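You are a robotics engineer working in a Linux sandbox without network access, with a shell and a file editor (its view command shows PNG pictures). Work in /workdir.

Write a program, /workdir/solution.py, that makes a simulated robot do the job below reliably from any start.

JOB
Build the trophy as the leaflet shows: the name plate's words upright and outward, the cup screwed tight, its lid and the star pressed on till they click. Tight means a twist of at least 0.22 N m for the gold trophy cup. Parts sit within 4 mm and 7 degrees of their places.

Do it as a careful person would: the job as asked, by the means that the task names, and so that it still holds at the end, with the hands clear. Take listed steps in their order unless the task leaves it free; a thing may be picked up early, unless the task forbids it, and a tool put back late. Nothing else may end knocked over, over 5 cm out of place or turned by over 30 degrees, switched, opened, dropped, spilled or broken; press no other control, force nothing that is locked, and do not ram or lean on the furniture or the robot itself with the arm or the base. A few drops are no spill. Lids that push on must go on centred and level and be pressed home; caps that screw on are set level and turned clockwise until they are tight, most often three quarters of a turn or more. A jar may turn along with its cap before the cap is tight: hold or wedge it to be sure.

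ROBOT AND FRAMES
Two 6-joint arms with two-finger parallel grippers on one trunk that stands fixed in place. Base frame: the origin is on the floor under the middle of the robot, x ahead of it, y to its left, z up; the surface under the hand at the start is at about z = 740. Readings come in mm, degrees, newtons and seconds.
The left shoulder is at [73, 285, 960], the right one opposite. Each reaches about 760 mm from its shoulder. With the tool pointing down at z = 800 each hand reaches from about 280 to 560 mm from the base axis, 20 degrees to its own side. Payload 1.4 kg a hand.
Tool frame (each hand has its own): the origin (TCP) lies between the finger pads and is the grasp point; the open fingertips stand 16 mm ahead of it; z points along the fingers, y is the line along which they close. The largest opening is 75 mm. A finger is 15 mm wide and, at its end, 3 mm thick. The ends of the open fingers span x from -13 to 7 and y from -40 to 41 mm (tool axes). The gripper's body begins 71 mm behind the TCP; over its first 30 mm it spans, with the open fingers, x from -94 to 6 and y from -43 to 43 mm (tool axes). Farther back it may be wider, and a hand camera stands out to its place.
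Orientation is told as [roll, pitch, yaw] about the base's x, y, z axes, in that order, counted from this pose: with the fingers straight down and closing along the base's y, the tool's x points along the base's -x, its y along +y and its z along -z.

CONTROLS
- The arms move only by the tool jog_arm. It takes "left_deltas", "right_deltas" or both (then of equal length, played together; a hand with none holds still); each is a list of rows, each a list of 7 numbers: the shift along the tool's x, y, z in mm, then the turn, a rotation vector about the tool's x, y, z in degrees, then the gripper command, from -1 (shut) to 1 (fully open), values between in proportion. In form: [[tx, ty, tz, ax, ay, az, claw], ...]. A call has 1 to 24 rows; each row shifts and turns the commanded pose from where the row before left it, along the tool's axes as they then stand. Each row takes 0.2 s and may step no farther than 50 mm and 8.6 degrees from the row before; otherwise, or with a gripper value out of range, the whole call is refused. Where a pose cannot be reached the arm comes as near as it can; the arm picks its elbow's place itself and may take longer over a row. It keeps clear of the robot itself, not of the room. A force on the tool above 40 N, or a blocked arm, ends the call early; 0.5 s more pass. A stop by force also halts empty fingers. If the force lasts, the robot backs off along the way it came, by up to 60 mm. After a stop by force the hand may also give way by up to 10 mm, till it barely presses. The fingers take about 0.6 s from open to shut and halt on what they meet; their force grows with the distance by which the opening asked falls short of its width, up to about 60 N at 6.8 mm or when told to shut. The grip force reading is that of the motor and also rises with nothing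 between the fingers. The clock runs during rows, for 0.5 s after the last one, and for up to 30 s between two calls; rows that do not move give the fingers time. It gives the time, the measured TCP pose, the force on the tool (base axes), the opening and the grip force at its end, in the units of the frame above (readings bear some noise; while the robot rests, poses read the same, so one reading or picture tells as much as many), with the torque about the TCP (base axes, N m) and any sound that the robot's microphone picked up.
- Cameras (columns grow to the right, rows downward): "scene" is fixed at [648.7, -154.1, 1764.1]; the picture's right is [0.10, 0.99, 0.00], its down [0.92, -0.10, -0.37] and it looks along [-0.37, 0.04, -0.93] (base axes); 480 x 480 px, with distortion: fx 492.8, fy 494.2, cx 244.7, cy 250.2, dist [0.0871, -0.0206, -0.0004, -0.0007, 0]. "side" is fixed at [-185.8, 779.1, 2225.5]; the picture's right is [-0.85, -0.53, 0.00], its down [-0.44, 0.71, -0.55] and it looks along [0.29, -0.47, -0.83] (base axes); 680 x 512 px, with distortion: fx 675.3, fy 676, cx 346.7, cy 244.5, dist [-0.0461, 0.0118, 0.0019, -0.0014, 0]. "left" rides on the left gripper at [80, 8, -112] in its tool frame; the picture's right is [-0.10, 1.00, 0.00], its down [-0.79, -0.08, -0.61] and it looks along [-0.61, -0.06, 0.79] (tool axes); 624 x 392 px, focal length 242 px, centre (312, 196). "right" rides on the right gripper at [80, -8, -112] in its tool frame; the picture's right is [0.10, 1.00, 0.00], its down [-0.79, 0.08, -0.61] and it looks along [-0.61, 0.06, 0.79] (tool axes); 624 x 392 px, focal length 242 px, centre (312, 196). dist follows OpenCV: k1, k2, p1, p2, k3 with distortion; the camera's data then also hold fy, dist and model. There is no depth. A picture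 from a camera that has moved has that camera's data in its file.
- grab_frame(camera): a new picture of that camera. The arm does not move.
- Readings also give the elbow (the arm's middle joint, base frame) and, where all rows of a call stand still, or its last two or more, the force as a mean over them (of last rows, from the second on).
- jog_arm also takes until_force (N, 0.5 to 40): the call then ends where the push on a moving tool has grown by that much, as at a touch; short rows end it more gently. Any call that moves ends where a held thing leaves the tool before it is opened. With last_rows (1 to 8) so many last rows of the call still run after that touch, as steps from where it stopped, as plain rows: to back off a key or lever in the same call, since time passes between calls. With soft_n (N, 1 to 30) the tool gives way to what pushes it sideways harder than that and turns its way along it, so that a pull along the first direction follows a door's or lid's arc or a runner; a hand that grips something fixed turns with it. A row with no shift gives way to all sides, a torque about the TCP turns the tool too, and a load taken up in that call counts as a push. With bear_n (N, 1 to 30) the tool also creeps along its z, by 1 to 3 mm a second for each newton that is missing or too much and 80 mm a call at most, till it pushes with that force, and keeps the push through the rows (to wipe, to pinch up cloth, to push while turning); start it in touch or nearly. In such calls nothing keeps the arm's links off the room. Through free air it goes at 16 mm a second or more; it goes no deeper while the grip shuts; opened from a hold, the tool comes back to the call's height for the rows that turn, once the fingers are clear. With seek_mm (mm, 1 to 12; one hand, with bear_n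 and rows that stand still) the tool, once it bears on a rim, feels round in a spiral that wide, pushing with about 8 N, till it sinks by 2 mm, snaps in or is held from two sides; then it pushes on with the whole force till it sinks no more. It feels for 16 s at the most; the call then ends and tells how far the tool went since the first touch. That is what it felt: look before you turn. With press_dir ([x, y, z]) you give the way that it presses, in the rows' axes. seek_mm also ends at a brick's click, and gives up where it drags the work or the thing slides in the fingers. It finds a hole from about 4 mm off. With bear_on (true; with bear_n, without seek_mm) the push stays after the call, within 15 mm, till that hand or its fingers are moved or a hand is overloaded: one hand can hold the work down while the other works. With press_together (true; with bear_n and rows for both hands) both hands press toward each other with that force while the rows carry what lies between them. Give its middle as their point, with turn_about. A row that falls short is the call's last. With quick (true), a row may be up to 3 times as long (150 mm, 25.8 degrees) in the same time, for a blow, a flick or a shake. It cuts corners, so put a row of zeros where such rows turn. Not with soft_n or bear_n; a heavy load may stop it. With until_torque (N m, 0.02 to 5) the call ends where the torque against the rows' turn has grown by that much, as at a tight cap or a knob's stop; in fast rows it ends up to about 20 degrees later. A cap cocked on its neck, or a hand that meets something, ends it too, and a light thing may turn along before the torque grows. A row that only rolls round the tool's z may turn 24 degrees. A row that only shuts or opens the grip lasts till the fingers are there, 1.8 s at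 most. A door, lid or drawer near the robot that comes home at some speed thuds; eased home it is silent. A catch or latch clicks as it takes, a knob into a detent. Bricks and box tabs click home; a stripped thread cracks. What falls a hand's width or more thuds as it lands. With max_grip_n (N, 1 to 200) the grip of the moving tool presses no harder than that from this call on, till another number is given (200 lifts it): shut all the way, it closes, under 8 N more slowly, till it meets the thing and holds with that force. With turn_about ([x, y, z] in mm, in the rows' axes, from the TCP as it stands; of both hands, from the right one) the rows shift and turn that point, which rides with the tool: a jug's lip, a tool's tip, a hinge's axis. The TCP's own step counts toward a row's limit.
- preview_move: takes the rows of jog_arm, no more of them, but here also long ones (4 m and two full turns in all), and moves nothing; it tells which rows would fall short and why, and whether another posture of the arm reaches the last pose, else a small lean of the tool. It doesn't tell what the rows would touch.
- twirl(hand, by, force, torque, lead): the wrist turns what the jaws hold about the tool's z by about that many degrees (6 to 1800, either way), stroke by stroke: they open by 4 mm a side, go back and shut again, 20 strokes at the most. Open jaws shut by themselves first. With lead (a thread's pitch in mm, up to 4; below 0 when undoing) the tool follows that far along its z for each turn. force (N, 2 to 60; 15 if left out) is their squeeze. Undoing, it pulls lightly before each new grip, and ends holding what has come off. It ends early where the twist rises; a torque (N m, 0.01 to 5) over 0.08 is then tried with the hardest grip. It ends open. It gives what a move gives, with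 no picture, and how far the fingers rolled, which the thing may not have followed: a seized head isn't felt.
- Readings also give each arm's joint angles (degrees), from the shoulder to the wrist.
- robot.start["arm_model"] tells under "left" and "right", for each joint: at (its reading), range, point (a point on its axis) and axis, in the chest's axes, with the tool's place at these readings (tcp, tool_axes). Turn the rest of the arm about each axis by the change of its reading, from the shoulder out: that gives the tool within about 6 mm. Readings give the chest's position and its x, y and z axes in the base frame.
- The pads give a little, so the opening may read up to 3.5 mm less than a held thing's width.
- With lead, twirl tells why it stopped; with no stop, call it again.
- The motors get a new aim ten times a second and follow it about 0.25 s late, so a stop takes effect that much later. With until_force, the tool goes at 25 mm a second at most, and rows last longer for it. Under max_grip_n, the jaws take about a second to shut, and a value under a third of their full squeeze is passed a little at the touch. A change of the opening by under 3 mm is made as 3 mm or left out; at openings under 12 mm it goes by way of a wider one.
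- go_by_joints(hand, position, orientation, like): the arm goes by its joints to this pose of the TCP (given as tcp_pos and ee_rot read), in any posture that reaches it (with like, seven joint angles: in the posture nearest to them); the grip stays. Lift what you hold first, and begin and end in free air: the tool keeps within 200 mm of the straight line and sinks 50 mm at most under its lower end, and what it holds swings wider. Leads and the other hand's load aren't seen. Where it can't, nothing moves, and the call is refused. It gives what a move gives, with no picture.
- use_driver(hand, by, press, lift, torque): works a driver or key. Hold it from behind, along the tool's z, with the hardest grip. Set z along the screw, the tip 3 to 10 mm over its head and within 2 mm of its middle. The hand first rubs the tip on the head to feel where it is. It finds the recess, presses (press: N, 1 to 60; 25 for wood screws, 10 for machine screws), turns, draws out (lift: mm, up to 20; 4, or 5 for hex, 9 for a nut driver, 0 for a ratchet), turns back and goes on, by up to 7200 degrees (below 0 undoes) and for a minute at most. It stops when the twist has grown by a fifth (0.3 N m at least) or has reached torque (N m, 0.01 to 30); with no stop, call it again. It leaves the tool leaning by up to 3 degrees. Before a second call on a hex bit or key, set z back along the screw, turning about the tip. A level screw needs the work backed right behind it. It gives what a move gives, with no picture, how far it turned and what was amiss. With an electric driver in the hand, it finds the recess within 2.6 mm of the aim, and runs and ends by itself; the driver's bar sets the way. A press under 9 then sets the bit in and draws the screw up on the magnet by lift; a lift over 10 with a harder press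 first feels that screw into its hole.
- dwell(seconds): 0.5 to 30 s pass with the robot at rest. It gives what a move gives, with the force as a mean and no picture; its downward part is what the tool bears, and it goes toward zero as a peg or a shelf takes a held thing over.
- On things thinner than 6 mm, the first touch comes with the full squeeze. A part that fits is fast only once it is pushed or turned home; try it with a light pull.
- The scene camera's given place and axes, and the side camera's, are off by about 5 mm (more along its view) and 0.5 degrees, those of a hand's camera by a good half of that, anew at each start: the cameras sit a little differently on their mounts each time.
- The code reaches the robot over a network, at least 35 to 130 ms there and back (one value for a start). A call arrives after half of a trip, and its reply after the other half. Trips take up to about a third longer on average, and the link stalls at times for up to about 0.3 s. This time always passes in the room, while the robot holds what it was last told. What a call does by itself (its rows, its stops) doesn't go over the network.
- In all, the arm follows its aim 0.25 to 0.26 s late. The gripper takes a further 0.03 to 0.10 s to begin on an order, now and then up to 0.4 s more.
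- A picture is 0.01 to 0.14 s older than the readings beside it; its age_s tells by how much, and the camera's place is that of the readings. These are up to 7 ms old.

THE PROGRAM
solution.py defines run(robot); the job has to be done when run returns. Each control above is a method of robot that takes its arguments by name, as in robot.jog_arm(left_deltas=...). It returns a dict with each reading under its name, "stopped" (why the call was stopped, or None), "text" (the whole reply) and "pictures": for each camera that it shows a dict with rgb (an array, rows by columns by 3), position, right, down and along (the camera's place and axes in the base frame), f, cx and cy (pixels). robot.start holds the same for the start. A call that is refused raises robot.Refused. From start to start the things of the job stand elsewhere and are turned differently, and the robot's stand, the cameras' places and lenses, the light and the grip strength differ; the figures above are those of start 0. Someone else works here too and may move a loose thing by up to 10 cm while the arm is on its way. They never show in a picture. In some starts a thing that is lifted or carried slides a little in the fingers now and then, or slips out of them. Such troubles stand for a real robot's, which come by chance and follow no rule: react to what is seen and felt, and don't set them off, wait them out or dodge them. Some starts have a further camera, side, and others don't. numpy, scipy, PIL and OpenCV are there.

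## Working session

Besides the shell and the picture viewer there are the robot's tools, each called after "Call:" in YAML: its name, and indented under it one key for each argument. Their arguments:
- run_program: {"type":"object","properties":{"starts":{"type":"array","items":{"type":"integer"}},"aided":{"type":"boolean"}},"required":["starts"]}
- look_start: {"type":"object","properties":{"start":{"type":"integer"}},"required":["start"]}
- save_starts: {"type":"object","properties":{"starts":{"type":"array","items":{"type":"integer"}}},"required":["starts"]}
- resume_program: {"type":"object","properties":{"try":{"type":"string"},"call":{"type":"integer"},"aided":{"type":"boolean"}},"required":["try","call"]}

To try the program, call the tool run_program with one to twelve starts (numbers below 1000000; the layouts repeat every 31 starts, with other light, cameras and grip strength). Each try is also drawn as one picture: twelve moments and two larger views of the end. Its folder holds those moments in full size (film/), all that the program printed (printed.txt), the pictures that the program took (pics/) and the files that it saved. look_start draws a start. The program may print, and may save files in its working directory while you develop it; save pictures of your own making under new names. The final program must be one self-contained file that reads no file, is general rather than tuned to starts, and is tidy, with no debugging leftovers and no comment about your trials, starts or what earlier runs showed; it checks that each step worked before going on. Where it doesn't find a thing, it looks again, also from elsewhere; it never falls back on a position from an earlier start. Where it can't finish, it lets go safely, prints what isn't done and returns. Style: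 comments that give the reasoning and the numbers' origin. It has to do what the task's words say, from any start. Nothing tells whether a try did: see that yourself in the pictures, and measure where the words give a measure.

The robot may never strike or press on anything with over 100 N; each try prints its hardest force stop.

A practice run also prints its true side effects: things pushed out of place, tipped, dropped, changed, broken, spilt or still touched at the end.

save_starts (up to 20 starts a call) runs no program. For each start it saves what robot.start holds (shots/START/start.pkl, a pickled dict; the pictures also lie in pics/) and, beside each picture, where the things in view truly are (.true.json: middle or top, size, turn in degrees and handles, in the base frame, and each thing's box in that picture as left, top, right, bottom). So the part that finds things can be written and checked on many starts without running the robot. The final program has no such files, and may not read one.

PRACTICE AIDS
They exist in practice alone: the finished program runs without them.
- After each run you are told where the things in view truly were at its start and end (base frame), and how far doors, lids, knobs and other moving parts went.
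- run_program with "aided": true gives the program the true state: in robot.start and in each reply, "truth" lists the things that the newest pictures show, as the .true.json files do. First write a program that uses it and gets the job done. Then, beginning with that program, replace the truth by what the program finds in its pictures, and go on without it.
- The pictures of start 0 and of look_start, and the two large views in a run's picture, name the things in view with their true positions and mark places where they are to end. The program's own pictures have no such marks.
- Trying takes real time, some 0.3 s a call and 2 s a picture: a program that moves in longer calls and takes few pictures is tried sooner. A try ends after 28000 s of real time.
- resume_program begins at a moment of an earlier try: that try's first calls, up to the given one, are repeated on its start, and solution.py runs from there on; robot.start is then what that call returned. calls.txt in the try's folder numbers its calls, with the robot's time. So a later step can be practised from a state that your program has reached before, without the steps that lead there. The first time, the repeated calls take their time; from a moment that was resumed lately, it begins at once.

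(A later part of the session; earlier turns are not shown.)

```bash
cd /workdir && cat src/j_job.py src/z_run.py
```

```text
# ---------------------------------------------------------------------------------------------
# The job.
# ---------------------------------------------------------------------------------------------

CUP_TURNING = Grip(54, 2, 55.2, 60, 20, np.arange(0, -360, -10), [0])


class Job(Handler):
    def __init__(self, robot):
        super().__init__(robot)
        self.turned, self.twists = 0, []        # how far the cup has been turned, and the twists read on the way

    def near_arm(self):
        return min(self.arms, key=self.radius)

    def radius(self, arm):
        return norm((place(self.poses['base']) - shoulder(arm.side))[:2])

    def site_prices(self, spots):
        """How ill each spot suits the building: cup, lid and star need an upright tool high over it."""
        prices = []
        for arm in self.arms:
            radius = norm((spots - shoulder(arm.side))[:, :2], axis=1)
            far = sum(norm((place(T) - shoulder(arm.side))[:2]) > 570 for name, T in self.poses.items() if name in ROUND)
            prices.append(((radius - 285) / 35) ** 2 + 0.7 * far)
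        return np.min(prices, 0)

    def plate_plan(self):
        return self.plan('plate', self.poses['base'][None] @ SEATS['plate'], rises=(0, 45), skip=('base',))

    def site_for_plate(self):
        """A pose for the base in which the plate can be brought to its holder, if possible on a good site."""
        here = self.poses['base']
        spots, spare = self.free_spots('base', 66)
        # Should the base be shifted while one hand holds the plate, the other has to be able to reach it.
        farthest = np.max([norm((spots - shoulder(arm.side))[:, :2], axis=1) for arm in self.arms], 0)
        prices = np.minimum(self.site_prices(spots), 12) + (np.maximum(90 - spare, 0) / 30) ** 2 + \
            np.minimum((np.maximum(farthest - 520, 0) / 25) ** 2, 20)
        try:
            for patience in range(20):
                self.note('base', None)
                wish = self.plan('plate', all_ways(spots, SEATS['plate']), np.repeat(prices, len(ANY_WAY)), (0, 45))
                if wish is None:
                    break
                site = wish.target @ inverse(SEATS['plate'])
                self.note('base', site)
                fitting = self.plate_plan()
                self.note('base', here)
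                moving = self.plan('base', site @ turn(Z, ANY_WAY))
                if fitting and moving and fitting.cost < wish.cost + 2 and moving.cost < 4 + patience:
                    return site
                prices[norm(spots - place(site), axis=1) < 70] += 5
        finally:
            self.note('base', here)
        return None

    def turn_base_for_plate(self):
        """Moves and turns the base, unless the plate can easily be put in as it stands."""
        plan = self.plate_plan()
        if plan and plan.cost < (8 if plan.arm.held else 5 + plan.grip.price) and norm(place(plan.target) - shoulder(plan.arm.side)) < 560:
            return
        site = self.site_for_plate()
        for _ in range(0 if site is None else 2):
            self.move('base', site @ turn(Z, ANY_WAY), 30 * (ANY_WAY > 0))
            if norm(rotvec(site @ inverse(self.poses['base']))) < 10:
                break

    def ensure_site(self):
        """Keeps the base where an arm can finish the trophy, with room for it to wander in the screwing."""
        slack = 35 if 'stem' in self.built else 15 * ('drum' in self.built)
        for _ in range(3):
            if 220 - slack < self.radius(self.near_arm()) < 345 + slack:
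                return
            spots, spare = self.free_spots('base', 66)
            prices = self.site_prices(spots) + (np.maximum(70 - spare, 0) / 30) ** 2
            self.move('base', all_ways(spots), np.repeat(prices, len(ANY_WAY)))

    # --- Feeling a part in ---------------------------------------------------------------------

    def lead(self, arm, *poses, pace=2):
        """Leads the held part through these poses; where it can't follow, it presses with 0.5 N a mm."""
        arm.line(*(pose @ inverse(arm.hold) for pose in poses), pace=pace, free=False)

    def present(self, arm, pose):
        """Brings the held part's underside as exactly as can be to that pose, in free air."""
        arm.settle(pose @ inverse(arm.hold), place(arm.hold))

    def slot_plate(self, arm, seat, side):
        """Feeds the plate into its slot, first the lower corner on that side. Tells whether it went in.

        The slot has well under a mm of play, but its back is the block's face, which stands from
        18 mm (the rails' tops) to 25 mm over the seat: each corner in turn is leant on that.
        """
        corner = np.array([31.0 * side, 1, 0])

        def pose(out, back, up, dip, lead):
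            return seat @ shift(side * out, back, up) @ about(corner, turn(Z, side * lead) @ turn(Y, side * dip) @ turn(X, 1.5))

        def reached():
            return (carry(inverse(seat) @ arm.pose @ arm.hold, corner) - corner) * [side, 1, 1]

        def back_out():
            self.lead(arm, pose(-2.5, min(reached()[1], 0) - 1, 28, 3, 0), pace=4)
            return False

        for _ in range(3):
            self.present(arm, pose(-2.5, -4, 22, 6, 2))
            if 20.3 < reached()[2] < 23.5:
                break
        print('    before', reached())  #DBG
        self.lead(arm, pose(-2.5, 2.5, 22, 6, 2))
        face = reached()[1]
        print('    leant', reached(), arm.force)  #DBG
        if not -2.3 < face < 3.3:
            return back_out()
        # Down the face, then along it till the corner meets the end of the slot.
        self.lead(arm, pose(-2.5, face + 1.5, 21, 6, 2), pose(-2.5, face + 1.5, 14.5, 6, 2), pose(5, face + 1.5, 14.5, 6, 2))
        end = reached()[0]
        print('    corner', reached(), arm.force)  #DBG
        if end > 3.5 or reached()[2] > 16.3:
            return back_out()
        self.lead(arm, pose(end + 1, face + 1, 14.5, 6, 2), pose(end + 1, face + 1, 14.5, 6, -2), pose(end, face + 1, 8, 2, -1.5))
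        print('    both', reached(), arm.force)  #DBG
        if place(inverse(seat) @ arm.pose @ arm.hold)[2] > 13.5:
            return back_out()
        self.lead(arm, seat @ shift(*reached()[:2] * [side, 1], 0), pace=3)
        print('    home', reached(), arm.force)  #DBG
        return reached()[2] < 4 or back_out()

    def insert_plate(self):
        if self.lies('plate'):
            self.regrip_plate()
        self.turn_base_for_plate()
        mark('base')  #DBG
        plan = self.plate_plan()
        if plan is None:
            raise Trouble('there is no way to bring the plate to its holder')
        arm = plan.arm
        self.fetch('plate', plan)
        self.travel(arm, shift(45 * Z) @ self.poses['base'] @ SEATS['plate'] @ inverse(arm.hold))
        mark('hover')  #DBG
        # Taken by its faces, straight from the stand, the plate is seen edge on and can't be read.
        if arm.grip.width > 2 and self.read_plate(arm) < 1:
            arm.unsure = True
            raise Trouble('the plate is held the wrong way round')
        for side in (1, -1) * 3:
            self.present(arm, self.locate(arm, 'base') @ SEATS['plate'] @ shift(0, -5, 30))
            seat = self.locate(arm, 'base') @ SEATS['plate']
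            if self.plate_plan() is None:
                raise Trouble('the plate has shifted in the fingers')
            if self.slot_plate(arm, seat, side):
                return self.release(arm, SEATS['plate'])
        raise Trouble('the plate does not go into its holder')

    def release(self, arm, seat):
        """Lets go of the held part on the trophy, and checks that it has come to that seat, if need be from all sides."""
        name, self.lost_at = arm.held, place(self.poses['base'] @ seat)
        top = max(self.top('base'), carry(arm.pose @ arm.hold, MODELS[name].points)[:, 2].max())
        self.let_go(arm, top)
        self.room.posts[name] = [(*self.lost_at[:2], 30, top)]
        views = itertools.chain([self.observe(arm)], self.circle_round(arm, self.lost_at))
        if not any(self.seated(view, name, seat) for view in views):
            raise Trouble(f'the {name} is not seen on its seat')
        self.build(name, seat)

    def find_hole(self, arm, entry):
        """Taps the held part down lightly here and there round the entry pose, till it sinks in.

        Returns the pose at which it entered. The holes have about 1 mm of play, and the arm lands
        about as far from its aim; so each tap goes where the odds are best after the misses so far.
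        """
        def offset():
            return place(arm.pose @ arm.hold) - place(entry)

        def tap(aim, level):
            self.present(arm, shift(*aim, level + 4.5) @ entry)
            before = offset()
            self.lead(arm, shift(*aim, level - 4.5) @ entry, pace=2.5)
            print('    tap', aim, before, offset(), arm.force)  #DBG
            return before, offset()

        # A first tap beside the hole tells the height at which the part is stopped.
        aim = 5 * arm.pose[:2, 1]
        touch = tap(aim, 0)[1]
        level, drift = touch[2] - 0.5, 0.4 * (touch[:2] - aim)
        # A picture errs mostly along its line of sight, so that height also tells where the hole is;
        # what is left is mostly within 1.5 mm, but at times 4 mm.
        sight = place(entry) - place(arm.rig.camera(arm.q))
        grid = np.moveaxis(np.mgrid[-6:6.01:0.25, -6:6.01:0.25], 0, -1)
        odds = (1 + (norm(grid - 0.6 * level * sight[:2] / sight[2], axis=2) / 1.5) ** 2) ** -2
        for _ in range(32):
            aim = grid[np.unravel_index(cv2.GaussianBlur(odds, (0, 0), 3).argmax(), odds.shape)] - drift
            before, touch = tap(aim, level)
            middle = (before + touch)[:2] / 2
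            if touch[2] < level - 1.3:
                self.lead(arm, shift(*middle, level - 7) @ entry)
                print('    deeper', offset(), arm.force)  #DBG
                if offset()[2] < level - 3:
                    return shift(*middle, level) @ entry
            level += 0.4 * (touch[2] - level)
            drift += 0.3 * (touch[:2] - aim - drift)
            for spot in (middle, touch[:2]):
                odds *= 1 - 0.65 * np.exp(-norm(grid - spot, axis=2) ** 2)
        arm.unsure = True
        raise Trouble(f'the {arm.held} does not go in')

    def lower(self, arm, entry, way):
        """Leads the held part that far down from the entry pose, in stages, so that nothing is forced."""
        def depth():
            return (place(entry) - place(arm.pose @ arm.hold))[2]

        def sinks(stage, aside):
            goal = min(depth() + stage, way)
            self.lead(arm, shift(aside - (goal + 1) * Z) @ entry, pace=stage / 3)
            print('    lower', aside[:2], goal, place(arm.pose @ arm.hold) - place(entry), arm.force)  #DBG
            return depth() > goal - 2 - stage / 5

        # Parts tend to catch 15 to 21 mm under the rod's tip; they are then lifted and tried a little aside.
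        for aside in np.vstack([np.zeros(3), circle(1.2, 0, 4), circle(2, 0, 6), circle(3, 0, 6)]):
            if aside.any():
                self.lead(arm, shift(aside + (2 - depth()) * Z) @ entry)
            while sinks(6, aside):
                if depth() > min(way - 3.2, 26):
                    while depth() < way - 5.2 and sinks(16, np.zeros(3)):
                        pass
                    return
        raise Trouble(f'the {arm.held} is caught on the way down')

    def bring(self, name, height, lean, spins=ANY_WAY):
        """Fetches a part, by way of a nearer spot if need be, and holds it over the trophy."""
        for relays in range(5):
            # Farther out than 430 mm an arm stops too unsurely to find a hole.
            near = self.near_arm()
            grasps = self.grasps(name, [arm for arm in self.arms if arm is near or self.radius(arm) < 430], GRIPS[name][:1])
            entries = self.poses['base'] @ shift(height * Z) @ turn(Z, np.array(spins))
            plan = self.plan(name, entries, rises=(0, 25, -10), skip=('base', 'rod'), lean=lean, grasps=grasps)
            # An awkward posture is also a less well measured one, so a second handling pays.
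            if plan and (plan.cost < 4 or relays or plan.arm.held):
                break
            if self.lies(name):
                self.hand_over(name, [near] if name == 'star' else self.arms)
            else:
                self.relay(name, [near])
        else:
            raise Trouble(f'the {name} cannot be brought to the trophy')
        arm = plan.arm
        print('  bring', name, arm.name, round(plan.cost, 1), round(angle(plan.tool[:3, 2], -Z)), round(self.radius(arm)))  #DBG
        self.fetch(name, plan)
        self.travel(arm, shift(25 * Z) @ plan.target @ inverse(arm.hold))
        entry = inverse(self.poses['base']) @ plan.target
        self.present(arm, shift(10 * Z) @ self.over(arm, entry))
        return arm, self.over(arm, entry)

    def over(self, arm, entry):
        """A pose given in the base's frame, placed by a fresh picture of the trophy."""
        point = carry(self.locate(arm, 'base'), place(entry))
        return at(point, self.poses['base'] @ entry)

    def thread(self, name):
        """Leads a part down the rod to its seat, or till the rod's tip is 8 mm from the palm."""
        self.ensure_site()
        arm, entry = self.bring(name, ROD_TIP, 25)
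        mark('over ' + name)  #DBG
        entry = self.find_hole(arm, entry)
        tool = entry @ inverse(arm.hold)
        self.lower(arm, entry, min(ROD_TIP - SEATS[name][2, 3], (carry(inverse(tool), place(entry))[2] + 63) / -tool[2, 2]))
        self.release(arm, SEATS[name])

    def slip_into_dish(self, arm, entry, side):
        """Dips the column's lower edge on that side into the dish, whose round wall centres it. Tells whether it went in.

        Tapped on the rim, the column would swivel between the pads. At a slant of 8 degrees, the most that
        the rod inside allows, that edge is 2.7 mm lower than its middle and goes in without a touch.
        """
        way = side * arm.pose[:3, 1] * [1, 1, 0]

        def pose(along, down, slant):
            return shift(along * way - down * Z) @ about(place(entry) + 19.5 * way, twist(slant * np.cross(Z, way))) @ entry

        self.present(arm, pose(-7, -3, 8))
        self.lead(arm, pose(-7, 3.5, 8))
        print('    dipped', place(arm.pose @ arm.hold) - place(entry), arm.force)  #DBG
        self.lead(arm, pose(3.5, 4, 8))
        print('    wall', place(arm.pose @ arm.hold) - place(entry), arm.force)  #DBG
        self.lead(arm, pose(3.5, 4, 8), pose(3, 5, 0), pose(1, 9, 0))
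        print('    down', place(arm.pose @ arm.hold) - place(entry), arm.force)  #DBG
        return (place(entry) - place(arm.pose @ arm.hold))[2] > 4.5

    def place_column(self):
        """The column is wide enough to go over the rod unaided, but has to find the dish, whose rim is 8 mm high."""
        self.ensure_site()
        arm, entry = self.bring('column', ROD_TIP, 25)
        mark('over column')  #DBG
        rim = SEATS['column'][2, 3] + 8
        for side in (1, -1) * 3:
            self.lead(arm, at([*entry[:2, 3], TABLE + rim + 10], entry), pace=8)
            entry = at(carry(self.locate(arm, 'base'), rim * Z), entry)
            if self.slip_into_dish(arm, entry, side):
                return self.release(arm, SEATS['column'])
        arm.unsure = True
        raise Trouble('the column does not go into the dish')

    # --- The cup, its lid and the star ---------------------------------------------------------

    def place_cup(self):
        self.ensure_site()
        arm, entry = self.bring('cup', ROD_TIP, 25)
        mark('over cup')  #DBG
        self.find_hole(arm, entry)
        self.release(arm, self.seat('cup'))

    def best_stroke(self):
        """The arm, and the tool's poses in the cup's frame, for the longest clockwise turn up to 180 degrees."""
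        cup = self.poses['base'] @ self.built['cup']
        tools = CUP_TURNING.tools_for(cup)
        best = (-np.inf,)
        for arm in self.arms:
            cost = self.strain(arm, [tools, shift(3 * Z) @ tools], 75, ('base', 'rod'))
            for first, length in itertools.product(range(36), range(5, 20)):
                span = (first + np.arange(length)) % 36
                best = max(best, ((3 - cost[span]).sum(), arm, inverse(cup) @ tools[span]), key=lambda option: option[0])
        if len(best) == 1:
            raise Trouble('the cup is out of reach for turning')
        return best[1:]

    def screw_cup(self):
        """Turns the cup, stroke by stroke, till the twist is well over 0.22 N m.

        The base would turn along at 0.15 N m, so the hand bears down on it meanwhile. It then slips
        at about 0.5 N m, which also keeps the thread from being forced.
        """
        arm, tools = self.best_stroke()
        self.park(arm.other)
        arm.open(75)
        self.travel(arm, backed(self.poses['base'] @ self.built['cup'] @ tools[0], self.top('base')))
        twists, base, limit = self.twists, self.poses['base'], self.turned + 360 * (THREAD + 3)
        while self.turned < limit:
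            cup = self.take_cup(arm, at(place(self.locate(arm, 'base')), base), tools[0])
            for first in range(0, len(tools) - 1, 3):
                goals = cup @ tools[first:first + 4]
                arm.push = -(12 if self.turned < 360 * (THREAD - 1) else 18) * Z
                arm.line(*goals, pace=12, free=False)
                self.turned += 10 * (len(goals) - 1)
                twists.append(arm.read('torque')[2])
                # The first turn is loose, so it shows what the joints' friction adds to the reading.
                tight = min(twists[-2:]) - np.median(twists[:12]) > 0.3
                print('    twist', self.turned, twists[-1], round((arm.command - arm.motors)[5], 1), arm.force, place(arm.pose) - place(goals[-1]))  #DBG
                # A base that walks round one of its corners drags the hand aside, and would tip.
                if tight or norm((place(arm.pose) - place(goals[-1]))[:2]) > 7.5:
                    break
            arm.press(0)
            arm.open(75)
            self.built['cup'] = shift(max(THREAD - self.turned / 360, 0) * Z) @ SEATS['cup']
            if tight:
                return self.let_go(arm, self.top('base'))
            arm.line(*shift((place(arm.pose) - place(goals[-1])) * [1, 1, 0]) @ cup @ tools[:first + 4][::-1], pace=15)
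        raise Trouble('the cup does not come tight')

    def press_home(self, arm, name):
        """Bears down harder and harder till the click is heard."""
        for newtons in range(10, 56, 5):
            if 'snap' not in arm.heard:
                arm.press(newtons)
                print('    press', newtons, arm.force, place(arm.pose), arm.heard)  #DBG
        arm.press(0)
        if 'snap' not in arm.heard:
            raise Trouble(f'the {name} does not click')
        self.clicked.add(name)

    def fit_lid(self):
        self.face_arm()
        arm, entry = self.bring('lid', SEATS['lid'][2, 3] + 6, 15)
        mark('over lid')  #DBG
        arm.heard = ''
        self.find_hole(arm, entry)
        self.press_home(arm, 'lid')
        self.release(arm, SEATS['lid'])

    def face_arm(self):
        """Turns the trophy by its cup, clockwise, till the plate faces the nearer arm or away from it."""
        for _ in range(4):
            self.ensure_site()
            arm = self.near_arm()
            self.read_heading(arm)
            base = self.poses['base']
            degrees = (heading(base[:3, 1]) - heading(place(base) - shoulder(arm.side)) + 30) % 180 - 30
            if degrees < 30:
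                return
            turner, tools = self.best_stroke()
            spare = max(len(tools) - round(degrees / 10) - 1, 0)
            tools = tools[spare // 2:len(tools) - (spare + 1) // 2]
            self.park(turner.other)
            if turner.held:
                self.put_away(turner)
            turner.open(75)
            self.travel(turner, backed(base @ self.built['cup'] @ tools[0], self.top('base')))
            cup = self.take_cup(turner, self.locate(turner, 'base'), tools[0])
            turner.line(*cup @ tools, pace=8, free=False)
            self.let_go(turner, self.top('base'))
        raise Trouble('the trophy does not turn')

    def take_cup(self, arm, base, tool):
        """Shuts the jaws on the cup's rim. Returns the cup's pose, at the height at which the hand has come to rest."""
        cup = base @ self.built['cup']
        arm.settle(cup @ tool)
        if abs(arm.shut(CUP_TURNING.squeeze) - CUP_TURNING.width + 1) > 3:
            raise Trouble('the fingers did not close on the cup as they should')
        return shift((arm.pose - cup @ tool)[2, 3] * Z) @ cup

    def fit_star(self):
        self.face_arm()
        arm, entry = self.bring('star', SEATS['star'][2, 3] + 8, 34, [0, 180])
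        mark('over star')  #DBG
        arm.heard = ''
        entry = self.find_hole(arm, entry)
        self.press_home(arm, 'star')
        self.release(arm, at(place(SEATS['star']), inverse(self.poses['base']) @ entry))

    def attempt(self, part, step, *arguments):
        """Does a step; after a mishap it takes stock and, unless its part is in place by then, begins again."""
        for tries in range(8):
            try:
                if tries and self.poses:
                    self.recover(part, tries > 1)
                if part not in self.built:
                    step(*arguments)
                return
            except (Trouble, self.link.robot.Refused) as trouble:
                print(f'Mishap: {trouble}.')
                print(' ' + '>'.join(f.name for f in traceback.extract_tb(sys.exc_info()[2])[1:])); tr(self, *TT); mark('mishap')  #DBG
        raise Trouble('too many mishaps')

    def steps(self):
        """What the leaflet asks, in its order: (what is then done, the part that it adds, the step, its arguments)."""
        return [('kit found', None, self.survey),
                ('name plate put in', 'plate', self.insert_plate),
                ('drum put on', 'drum', self.thread, 'drum'),
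                ('dish put on', 'dish', self.thread, 'dish'),
                ('column put on', 'column', self.place_column),
                ('top put on', 'top', self.thread, 'top'),
                ('stem put on', 'stem', self.thread, 'stem'),
                ('cup put on', 'cup', self.place_cup),
                ('cup screwed tight', None, self.screw_cup),
                ('lid pressed on', 'lid', self.fit_lid),
                ('star pressed on', 'star', self.fit_star)]

    def stand_clear(self):
        """Sets down whatever is still held, and takes both hands away."""
        for arm in self.arms:
            for action in (self.retreat, lambda arm: arm.held and self.put_away(arm), self.park):
                try:
                    action(arm)
                except (Trouble, self.link.robot.Refused) as trouble:
                    print(f'Mishap: {trouble}.')


def run(robot):
    job = Job(robot)
    steps = job.steps()
    try:
        while steps:
            job.attempt(*steps[0][1:])
            print(f'Done: {steps.pop(0)[0]}.')
    except Trouble as trouble:
        print(f'Giving up, {trouble}. Not done: {"; ".join(step[0] for step in steps)}.')
    finally:
        job.stand_clear()
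```

```bash
cd /workdir && cat build.py x7.py ed.py sh.py summ.py; ls; ls runs | tail -30
```

```text
# build.py EXPERIMENT [RUN CALL] [NAME=VALUE ...] -> dev solution ; build.py final
import sys,glob,pickle,re
src=''.join(open(f).read() for f in sorted(glob.glob('/workdir/src/[a-y]_*.py')))
opts=[a for a in sys.argv if '=' in a]; argv=[a for a in sys.argv if '=' not in a]
if argv[1]=='final':
    src=''.join(l for l in (src+open('/workdir/src/z_run.py').read()).splitlines(True) if not l.rstrip().endswith('#DBG'))
else:
    st=pickle.dumps(pickle.load(open(f'/workdir/runs/{argv[2]}/log.pkl','rb'))['states'][int(argv[3])]) if len(argv)>2 else None
    src+=open('/workdir/devhook.py').read()+f'RESUME={st!r}\nSTOP=RECOVER=None\n'+''.join(o+'\n' for o in opts)+open(argv[1]).read()
compile(src,'solution.py','exec'); open('/workdir/solution.py','w').write(src)
def experiment(b):
    done={'kit found':bool(RESUME),'cup screwed tight':'cup' in b.built and b.built['cup'][2,3]<161}
    try:
        if RESUME and RECOVER: b.recover(None,RECOVER>1)
        for what,*step in b.steps():
            if done.get(what) or step[0] in b.built: continue
            b.attempt(*step); mark(what)
            if what=='kit found': compare(b.poses)
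            if what==STOP: return
        print('ALL DONE')
    finally:
        if not STOP: b.stand_clear(); tr(b,'base','plate','cup','lid','star')
class Ed:
    def __init__(s,f): s.f='/workdir/src/'+f if '/' not in f else f; s.s=open(s.f).read()
    def save(s): open(s.f,'w').write(s.s)
    def sub(s,a,b):
        assert s.s.count(a)==1,(a,s.s.count(a)); s.s=s.s.replace(a,b); s.save()
    def span(s,a,b,new):
        i=s.s.index(a); j=s.s.index(b,i) if b else len(s.s); s.s=s.s[:i]+new+s.s[j:]; s.save()
# sh.py RUN FROM TO [regex to keep] : compact debug listing
import sys,re
run,a,b=sys.argv[1],int(sys.argv[2]),int(sys.argv[3]); pat=sys.argv[4] if len(sys.argv)>4 else '.'; part=sys.argv[5].split(',') if len(sys.argv)>5 else []
for l in open(f'/workdir/runs/{run}/dbg.txt'):
    m=re.match(r'\[(\d+)\] (.*)',l)
    if not m or not a<=int(m[1])<=b or re.match(r'\s*(call \d|-- mishap)',m[2]): continue
    t=m[2].strip()
    if t.startswith('truth'):
        t=' '.join(p.strip() for p in t[6:].split('|') if p.split()[0] in part)
        if not t: continue
        t='truth '+t.replace('.0','')
    elif not re.search(pat,t): continue
    t=re.sub(r'(-?\d+\.\d{3,})',lambda k:f'{float(k[1]):.1f}',t); t=re.sub(r'\[([-\d. e+]+)\]',lambda k:'['+' '.join(f'{float(x):.1f}'.rstrip('0').rstrip('.').replace('-0','0') if abs(float(x))<.05 else f'{float(x):.1f}'.rstrip('0').rstrip('.') for x in k[1].split())+']',t)
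    print(m[1],re.sub(' +',' ',t).replace('the commanded pose is now the measured one','')[:170])
import sys,glob,re
for d in sorted(sum((glob.glob(f'/workdir/runs/{p}_start*') for p in sys.argv[1:]),[]),key=lambda d:(d.split('_start')[0],int(d.split('start')[1]))):
    L=open(d+'/dbg.txt').read().split('\n'); out=[]; taps=low=0
    for l in L:
        m=re.match(r'\[(\d+)\] (.*)',l)
        if not m: continue
        c,t=m.groups(); w=t.split()
        if not w: continue
        if w[0]=='tap': taps+=1
        elif w[0]=='lower' and not re.match(r'\s*lower \[-?0\. +-?0\.\]',t): low+=1
        elif w[0]=='move': out.append(f'mv-{w[1]}{w[2][0]}')
        elif w[0]=='before': taps+=1
        elif w[0]=='Mishap:': out.append(f'\n   !{c} {t[8:90]}')
        elif t.startswith('A view'): out.append('noview')
        elif w[0]=='--' and w[1] not in('over','base','hover','fetched','righted','mishap'):
            out.append(f"{w[1] if w[1]!='cup' or w[2]!='screwed' else 'screw'}@{c}"+(f'/{taps}t' if taps else '')+(f'/{low}w' if low else '')); taps=low=0
        elif 'ALL DONE' in t or 'Error' in t or 'Giving' in t: out.append(t[:150])
    print(d.split('/')[-1],' '.join(out))
build.py
cal1.py
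cal2.py
cal3.py
cal4.py
dev.py
dev2.py
devhook.py
ed.py
ex1.py
ex10.py
ex11.py
ex12.py
ex13.py
ex14.py
ex15.py
ex16.py
ex2.py
ex3.py
ex4.py
ex5.py
ex6.py
ex7.py
ex8.py
ex9.py
kin.py
kin2.py
lab.py
mont.py
pics
runs
seg0.py
sh.py
shots
show.sh
solution.py
src
start0
summ.py
tmp
truth.py
vis0.py
x1.py
x10.py
x11.py
x12.py
x13.py
x14.py
x2.py
x3.py
x4.py
x5.py
x6.py
x7.py
x8.py
x9.py
058_start9
059_start9
060_start17
061_start0
061_start1
061_start12
061_start13
061_start15
061_start26
061_start28
061_start29
061_start30
061_start7
062_start28
063_start12
064_start12
065_start1
065_start10
065_start11
065_start2
065_start3
065_start4
065_start5
065_start6
065_start8
065_start9
066_start4
067_start4
068_start4
069_start3
```

```bash
cd /workdir && cat devhook.py && python summ.py 065 && cat x14.py && python sh.py 065_start2 0 420 'Mishap|move|hold plate|other|words|pass|shut|--' | head -120
```

```text
import sys, pickle, time, traceback
np.set_printoptions(precision=2,suppress=True,linewidth=170)
TN={'trophy base':'base','parts stand':'stand','white marble drum':'drum','gold column dish':'dish','blue column':'column','silver column top':'top','gold cup stem':'stem','gold trophy cup':'cup','gold cup lid':'lid','red star':'star','silver name plate':'plate'}
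TT={}; LOG=[]; CALLS=[0]; B=[None]
class Spy:
    def __init__(s,robot): s.robot=robot; s.start=robot.start; s.Refused=robot.Refused; s.note(robot.start)
    def note(s,r):
        for t in r.get('truth') or []: TT[TN.get(t['name'],t['name'])]=t
    def __getattr__(s,k):
        def f(**kw):
            CALLS[0]+=1; r=getattr(s.robot,k)(**kw); s.note(r)
            if k=='grab_frame':
                b=B[0]; arm=next((a for a in b.arms if a.name==kw['camera']),None)
                LOG.append(dict(call=CALLS[0],cam=kw['camera'],g=r,r=b.link.reply,q=arm.q if arm else None,held=arm.held if arm else None,hold=arm.hold if arm else None,poses=dict(b.poses),built=dict(b.built)))
            elif k!='preview_move':
                ex=[l for l in r['text'].split('\n') if l and 'joints allow a turn' not in l and not l.startswith(('left_','right_','chest','clock','stopped: None','stops'))]
                if ex: print('   call',CALLS[0],ex)
            return r
        return f
def compare(poses):
    A=[];Bb=[];N=[]
    for k,t in TT.items():
        if k in poses:
            m=MODELS['stand' if k=='rack' else k].middle; A.append(carry(poses[k],m)[:2]); Bb.append(t['centre'][:2]); N.append((k,t))
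    if len(A)<2: return
    A=np.array(A);Bb=np.array(Bb); a,b=A-A.mean(0),Bb-Bb.mean(0); th=np.degrees(np.arctan2((a[:,0]*b[:,1]-a[:,1]*b[:,0]).sum(),(a*b).sum())); e=a@turn(Z,th)[:2,:2].T-b
    print('  frame',A.mean(0)-Bb.mean(0),round(th,2),'scale',round(100*(norm(a)/norm(b)-1),2),'missing',set(KIT)-set(poses)-{'rack'},' '.join(f"{k}:{norm(x):.1f}"+(f"/{wrap(heading(poses[k][:3,0])+th-t['yaw']):.0f}" if k in SYMMETRY else '') for (k,t),x in zip(N,e)))
def state(b):
    return dict(poses=dict(b.poses),built=dict(b.built),clicked=set(b.clicked),lost=b.lost_at,maps=(b.room.walls,b.room.boards,b.room.table),arms=[{k:v for k,v in a.__dict__.items() if k not in('link','rig','other','grip')}|dict(errors=a.rig.errors,mount=a.rig.mount,gi=GRIPS[a.held].index(a.grip) if a.held else None) for a in b.arms],TT=dict(TT),call=CALLS[0])
def restore(b,st):
    b.built=st['built'] if isinstance(st['built'],dict) else {n:SEATS[n] for n in st['built']}; b.room.walls,b.room.boards,b.room.table=st['maps']; TT.update(st['TT']); CALLS[0]=st['call']; b.clicked=st.get('clicked',set()); b.lost_at=st.get('lost',b.lost_at)
    for a,d in zip(b.arms,st['arms']):
        d=dict(d); a.rig.errors=d.pop('errors'); a.rig.mount=d.pop('mount'); gi=d.pop('gi',0); a.__dict__.update(d); a.grip=GRIPS[a.held][gi] if a.held else None
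    for n,p in st['poses'].items(): b.note(n,p)
STATES={}
MOVES=[]
_follow=Arm.follow
def _traced(a,path,free=True,rest=1):
    q0,b0=a.q,a.bias.copy()
    try: _follow(a,path,free,rest)
    finally: MOVES.append(dict(call=CALLS[0],arm=a.name,q0=q0,path=np.array(path),free=free,bias=b0,cmd=a.command.copy(),trim=a.push.copy(),q=a.q,motors=a.motors,err=place(a.pose)-place(a.rig.tool(np.array(path[-1]))),F=a.force,held=a.held,who=traceback.extract_stack()[-2].name))
Arm.follow=_traced
_print=print; DBG=open('dbg.txt','w')
def print(*a,**k):
    _print(f'[{CALLS[0]}]',*a,file=DBG,flush=True)
    if not str(a[0]).startswith((' ','--','Mishap','A view')): _print(*a,**k)
def mark(tag): STATES[CALLS[0]]=pickle.loads(pickle.dumps(state(B[0]))); print(f'-- {tag} call {CALLS[0]} clock {B[0].link.reply["clock"]} cpu {time.process_time():.0f}')
def run(robot):
    spy=Spy(robot); b=B[0]=(Job if 'Job' in globals() else Bench)(spy)
    try:
        if RESUME: restore(b,pickle.loads(RESUME))
        experiment(b)
    except Exception: print(' '+traceback.format_exc()); print('>'.join(f.name for f in traceback.extract_tb(sys.exc_info()[2])[1:]),repr(sys.exc_info()[1]))
    finally:
        pickle.dump(dict(log=LOG,moves=MOVES,states=STATES,end=state(b)),open('log.pkl','wb'))
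def tr(b,*names):
    if not TT: return
    b.link.robot.grab_frame(camera='scene')
    print('  truth',' | '.join(f"{n} {TT[n]['centre']} y{TT[n]['yaw']:.0f} t{TT[n].get('tilt')}" for n in names if n in TT))
065_start1 kit@55 mv-baser mv-baser name@128/1t drum@166/4t dish@198/2t column@234 top@266/2t stem@299/2t cup@338/5t screw@491 lid@536/2t met@564 star@602/2t ALL DONE
065_start2 kit@55 
   !76 the plate has shifted in the fingers. mv-baser 
   !134 the plate has shifted in the fingers. mv-platel 
   !161 the plate is not where it was. met@200/1t 
   !221 the left arm cannot reach that far. met@258 met@280 mv-basel 
   !353 the plate has shifted in the fingers. met@393/2t met@416 
   !483 the plate has shifted in the fingers. met@521/3t met@544 name@587/1t drum@627/2t dish@666/2t column@695 top@729/2t stem@764/2t cup@805/5t screw@945 lid@992/2t met@1022 star@1060/2t ALL DONE
065_start3 kit@55 mv-basel name@108/1t mv-baser drum@167/2t dish@201/2t mv-columnl column@252 top@284/2t mv-steml stem@339/2t cup@393/10t screw@551 mv-lidr 
   !596 the right arm stopped: stopped in row 12 (right hand): the held thing left the too lid@659/2t 
   !685 the left arm stopped: stopped in row 5 (left hand): the held thing left the tool;  
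   !730 the left arm stopped: stopped in row 5 (left hand): the held thing left the tool;  noview 
   !783 not to be found: star. noview 
   !833 not to be found: star. noview 
   !883 not to be found: star. noview 
   !933 not to be found: star. noview 
   !983 not to be found: star. noview 
   !1032 not to be found: star.
065_start4 kit@55 mv-baser name@107/1t drum@149/2t dish@186/2t mv-columnl 
   !218 the right arm stopped: right hand out of reach, approached as far as the arm can. column@261 top@295/2t 
   !416 the stem is not seen on its seat. noview 
   !463 not to be found: stem. noview 
   !510 not to be found: stem. noview 
   !557 not to be found: stem. noview 
   !604 not to be found: stem. noview 
   !651 not to be found: stem. noview 
   !698 not to be found: stem. noview 
   !745 not to be found: stem.
065_start5 kit@55 mv-basel name@108/1t drum@143/2t dish@184/2t/3w mv-columnl column@235 top@270/2t mv-steml stem@336/2t/8w mv-cupl cup@402/7t screw@559 lid@622/2t met@651 star@695/4t ALL DONE
065_start6 kit@55 mv-baser name@109/1t drum@148/2t mv-dishr dish@211/2t column@239 mv-topr top@296/2t stem@330/2t cup@363/3t screw@519 mv-lidr lid@609/2t met@640 star@680/2t ALL DONE
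065_start8 kit@55 mv-baser name@113/1t drum@153/2t/2w dish@191/2t/2w mv-columnl column@242 top@276/2t stem@309/2t cup@339/2t screw@495 mv-lidr 
   !538 the fingers did not close on the lid as they should. lid@594/2t mv-starr met@643 star@683/3t ALL DONE
065_start9 kit@55 mv-basel name@107/1t mv-baser drum@179/6t dish@282/21t mv-columnl column@335 top@369/2t stem@404/2t cup@432/2t screw@587 mv-lidr lid@653/2t met@681 star@723/3t ALL DONE
065_start10 kit@55 mv-baser name@107/1t mv-baser drum@178/5t dish@216/2t mv-columnl column@268 top@309/3t mv-steml stem@368/2t mv-cupl cup@418/2t screw@571 lid@636/2t met@664 star@709/4t ALL DONE
065_start11 kit@55 mv-baser name@107/1t drum@143/2t dish@180/2t mv-columnl column@233 top@269/2t stem@302/2t cup@385/18t screw@543 mv-lidl lid@629/2t mv-starl met@679 star@717/2t ALL DONE
def experiment(b):
    arm=next(a for a in b.arms if a.held); v=arm.look(); print('held',TT.get(arm.held),TT['base'],arm.opening)
    b.observe(arm); print('hold',rotvec(arm.hold@inverse(arm.first_hold)),arm.unsure)
55 -- kit found call 55 clock 100.0 cpu 49
55 -- base call 55 clock 100.0 cpu 49
66 shut plate 1.6 [-1 0 1.4] [0.1 0.1 0.2]
68 other 0.78 0.85 [0 1.6 0] [-2 0 -0.6]
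68 hold plate 0.78 [2.3 -0.2 0.6] [0.1 0.1 0.1] 1.6
71 -- hover call 71 clock 162.7 cpu 50
72 other 0.85 0.94 [0 -1 0] [-0.6 0 -0.2]
72 hold plate 0.85 [-1.7 0 -0.3] [0.1 -0.1 0] 1.6
76 other 0.48 0.92 [0.1 -11.1 0] [-3 -3.4 8]
76 hold plate 0.92 [-8.4 -0.5 5.1] [0.1 -11.1 0] 1.6
76 Mishap: the plate has shifted in the fingers.
91 move base right 1.5 [260 -60 740] 30.0 5.0
101 shut base 5.0 [-1 0.2 1.2] [0.3 0 0.2]
113 -- base call 113 clock 227.7 cpu 53
117 -- hover call 117 clock 244.2 cpu 53
118 other 0.91 0.91 [0 -0.5 0] [0 0 0]
118 hold plate 0.91 [-0.3 0.2 0] [0.1 0 0] 1.6
123 other 0.66 0.93 [0.1 7.7 0] [0.5 -1.9 0.4]
123 hold plate 0.93 [4 -0.1 2.2] [0.1 7.7 0] 1.6
130 other 0.96 0.98 [0 -9.9 0] [3.2 0 0.7]
130 hold plate 0.96 [-3 0.1 -0.7] [0 0 0] 1.6
134 other 0.86 0.92 [0 10.4 0] [-0.1 0.1 0]
134 hold plate 0.92 [5.4 -0.2 2] [0.1 10.4 0] 1.6
134 Mishap: the plate has shifted in the fingers.
151 move plate left 0.4 [440 240 740] -15.0 13.0
155 other 0.97 0.97 [0 0.3 0] [-0.1 0 0]
155 hold plate 0.97 [-0.2 0 0.1] [0.1 0 0] 1.6
161 Mishap: the plate is not where it was.
161 recover>regrip_plate>hand_over>relay>lay>move>set_down>locate
178 pass 15.8 [282.8 125.3 901.2] [3.1 25.7 118.9 55.3 48.8 56.9] [61.8 18.8 133.9 -41.3 91 -1.8]
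191 shut plate 60.8 [-1.4 -0.1 2.2] [0.1 0.6 0.5]
193 other 0.81 0.81 [0 0.2 0] [0.1 0 -0.2]
193 hold plate 0.81 [0.5 0.2 0.3] [0 0.2 0.1] 60.8
193 -- fetched call 193 clock 357.1 cpu 61
197 other 0.84 0.87 [0 0.8 0] [0.4 0 -0.4]
197 hold plate 0.84 [-0.9 -0.1 0.7] [0 0.7 0] 60.8
200 -- met call 200 clock 380.1 cpu 61
211 shut plate 60.8 [-0.6 -0.2 -0.3] [0 -0.1 0.1]
216 other 0.59 0.25 [0 32.8 0.1] [22.2 1.7 7.7]
216 hold plate 0.59 [1.3 0.9 2.4] [0 0 0] 60.8
217 other 0.6 0.66 [0 18.3 0] [1.6 1.1 -2]
217 hold plate 0.66 [8.2 1.1 -9.4] [0 18.4 0] 60.8
217 words 0.0 -11.3
217 pass 29.5 [279.6 -45.4 1062.7] [11.9 0 129.4 25.1 19.1 85.6] [50.1 -18.6 149.2 -44.5 61.5 -29.7]
217 -- fetched call 217 clock 399.0 cpu 64
220 other 0.53 0.86 [0.1 -19.2 -0.1] [-3.8 -1.5 4.8]
220 hold plate 0.86 [-11.4 -1.7 13.1] [0 -19.2 0] 60.8
221 Mishap: the left arm cannot reach that far.
237 other 0.7 0.73 [0 1.2 0] [-0.6 0 0.7]
237 hold plate 0.7 [-0.8 -0.2 0.4] [0 0.1 0] 60.8
239 other 0.56 0.59 [0 3.2 0] [-1.1 0.1 1.4]
239 hold plate 0.56 [0.5 0 -1.1] [0 0.2 0] 60.8
241 other 0.67 0.67 [0 0.9 0] [-0.4 0 0.6]
241 hold plate 0.67 [-0.2 -0.1 0.7] [0 0 0] 60.8
252 other 0.67 0.67 [0 0.3 0] [-0.1 0 0.2]
252 hold plate 0.67 [0.2 0.3 -0.4] [0 0 0] 60.8
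252 pass 35.7 [285.9 35.6 1060] [34.7 -13.1 156.6 -51.8 31.5 -91.7] [24 -17.9 159.2 -55 42.7 90.3]
252 -- fetched call 252 clock 479.0 cpu 70
255 other 0.71 0.72 [0 1.4 0] [-0.5 0 0.6]
255 hold plate 0.71 [0.3 0.1 -0.2] [0 0.1 0] 60.8
258 -- met call 258 clock 498.3 cpu 70
269 shut plate 60.8 [-0.7 0.6 -0.7] [0.1 0.2 -0.2]
275 other 0.78 0.78 [0 0.7 0] [-0.1 0 0.2]
275 hold plate 0.78 [0.5 0.2 0] [0.1 0 -0.1] 60.8
276 other 0.78 0.78 [0 0.6 0] [-0.1 0 0.2]
276 hold plate 0.78 [0 0 -0.1] [0 0 -0.1] 60.8
276 words 0.1 -3.4
276 pass 31.6 [464.7 123.2 1058] [10.5 -13.7 151.8 -43.3 79 107.1] [34.1 29.7 86.7 -3 60 83.5]
276 -- fetched call 276 clock 522.6 cpu 72
278 other 0.82 0.82 [0 0 0] [0 0 0]
278 hold plate 0.82 [0.5 -0.3 -1.1] [0 0 0.1] 60.8
280 -- met call 280 clock 534.3 cpu 72
291 shut plate 60.8 [1.4 -0.3 -0.2] [0.2 -0.4 -0.2]
297 other 0.5 0.55 [0 9.4 0] [-4.5 -0.6 6]
297 hold plate 0.55 [-0.2 -0.7 0.9] [0 9.6 0] 60.8
298 other 0.55 0.56 [0 2.7 0] [-0.8 -0.1 1.1]
298 hold plate 0.55 [-0.1 0.1 0.1] [0 0 0] 60.8
298 words 0.0 3.2
298 move base left 0.1 [260 -60 740] 0.0 5.0
310 shut base 5.0 [-1.9 1.1 0.4] [0.3 0.2 -0.5]
321 -- base call 321 clock 595.2 cpu 75
324 -- hover call 324 clock 607.4 cpu 75
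325 other 0.75 0.69 [0.1 -45.4 -0.1] [-1 -2.6 -0.2]
325 hold plate 0.75 [0.4 0.1 -1.1] [-0.1 0.1 0.1] 60.8
325 words 0.1 2.4
326 other 0.75 0.74 [0 2.9 0] [-0.6 0 0.8]
326 hold plate 0.75 [-0.1 0 0.2] [-0.1 0 0.1] 60.8
331 other 0.79 0.85 [0 8.1 0.1] [2.7 0.7 -1.2]
331 hold plate 0.85 [5.2 0.6 -4.6] [0 8.1 0.1] 60.8
338 other 0.65 0.43 [0 11.4 -0.1] [3.9 0.9 -0.3]
338 hold plate 0.65 [-0.8 0.1 1] [0.1 -0.1 -0.1] 60.8
342 other 0.63 0.64 [0.1 9.1 -0.3] [1.6 -0.3 2.8]
342 hold plate 0.63 [0.6 0.3 -0.8] [0 0 0] 60.8
349 other 0.65 0.35 [0 6.6 0.1] [3.7 0.1 1.6]
349 hold plate 0.65 [-0.5 -0.1 0.6] [0 -0.1 0] 60.8
353 other 0.63 0.72 [0.1 8.4 -0.1] [2.3 0 2]
353 hold plate 0.72 [4.4 -0.1 -2.1] [0.1 8.3 -0.1] 60.8
353 Mishap: the plate has shifted in the fingers.
372 other 0.57 0.73 [0 -19.1 0] [3.8 -0.5 -4.9]
372 hold plate 0.73 [-9.9 -0.8 8.1] [0 -19.1 0.1] 60.8
374 other 0.5 0.51 [0 -0.4 0] [0.2 1.3 -0.3]
374 hold plate 0.5 [0.5 0.3 -1.3] [0 0.1 0] 60.8
376 other 0.7 0.71 [0 0.8 0] [-0.2 2 0.3]
376 hold plate 0.7 [-0.3 -0.2 1] [0 0 0] 60.8
387 other 0.6 0.63 [0 0 0] [0 2 0]
387 hold plate 0.6 [0.2 -0.1 -0.5] [0.1 0 -0.1] 60.8
387 pass 36.4 [276.2 -44.7 1060] [11.6 -8.9 154.1 -54.4 27.4 89] [41.9 -7.6 151.9 -58 33.4 -89.7]
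387 -- fetched call 387 clock 704.7 cpu 84
390 other 0.86 0.86 [0 -2.4 0] [1.2 0.3 -1.7]
390 hold plate 0.86 [0.3 0.1 -0.5] [-0.1 0 0] 60.8
393 -- met call 393 clock 727.6 cpu 84
404 shut plate 60.8 [0 0.4 -0.7] [-0.1 0 -0.1]
410 other 0.64 0.65 [0 1.3 0] [-0.5 0 0.6]
410 hold plate 0.64 [0.4 -0.1 0.1] [0 0.1 0] 60.8
411 other 0.64 0.65 [0 0.7 0] [-0.3 0 0.3]
411 hold plate 0.64 [0 0 0] [0 0.1 0] 60.8
411 words 0.0 14.1
411 pass 35.0 [285.9 -35.6 1060] [36.8 -18.2 159.4 -55 29.9 -89.5] [24 -12.3 156.2 -52.2 45.9 88.4]
411 -- fetched call 411 clock 748.7 cpu 86
413 other 0.64 0.64 [0 0.6 0] [-0.2 0 0.2]
```

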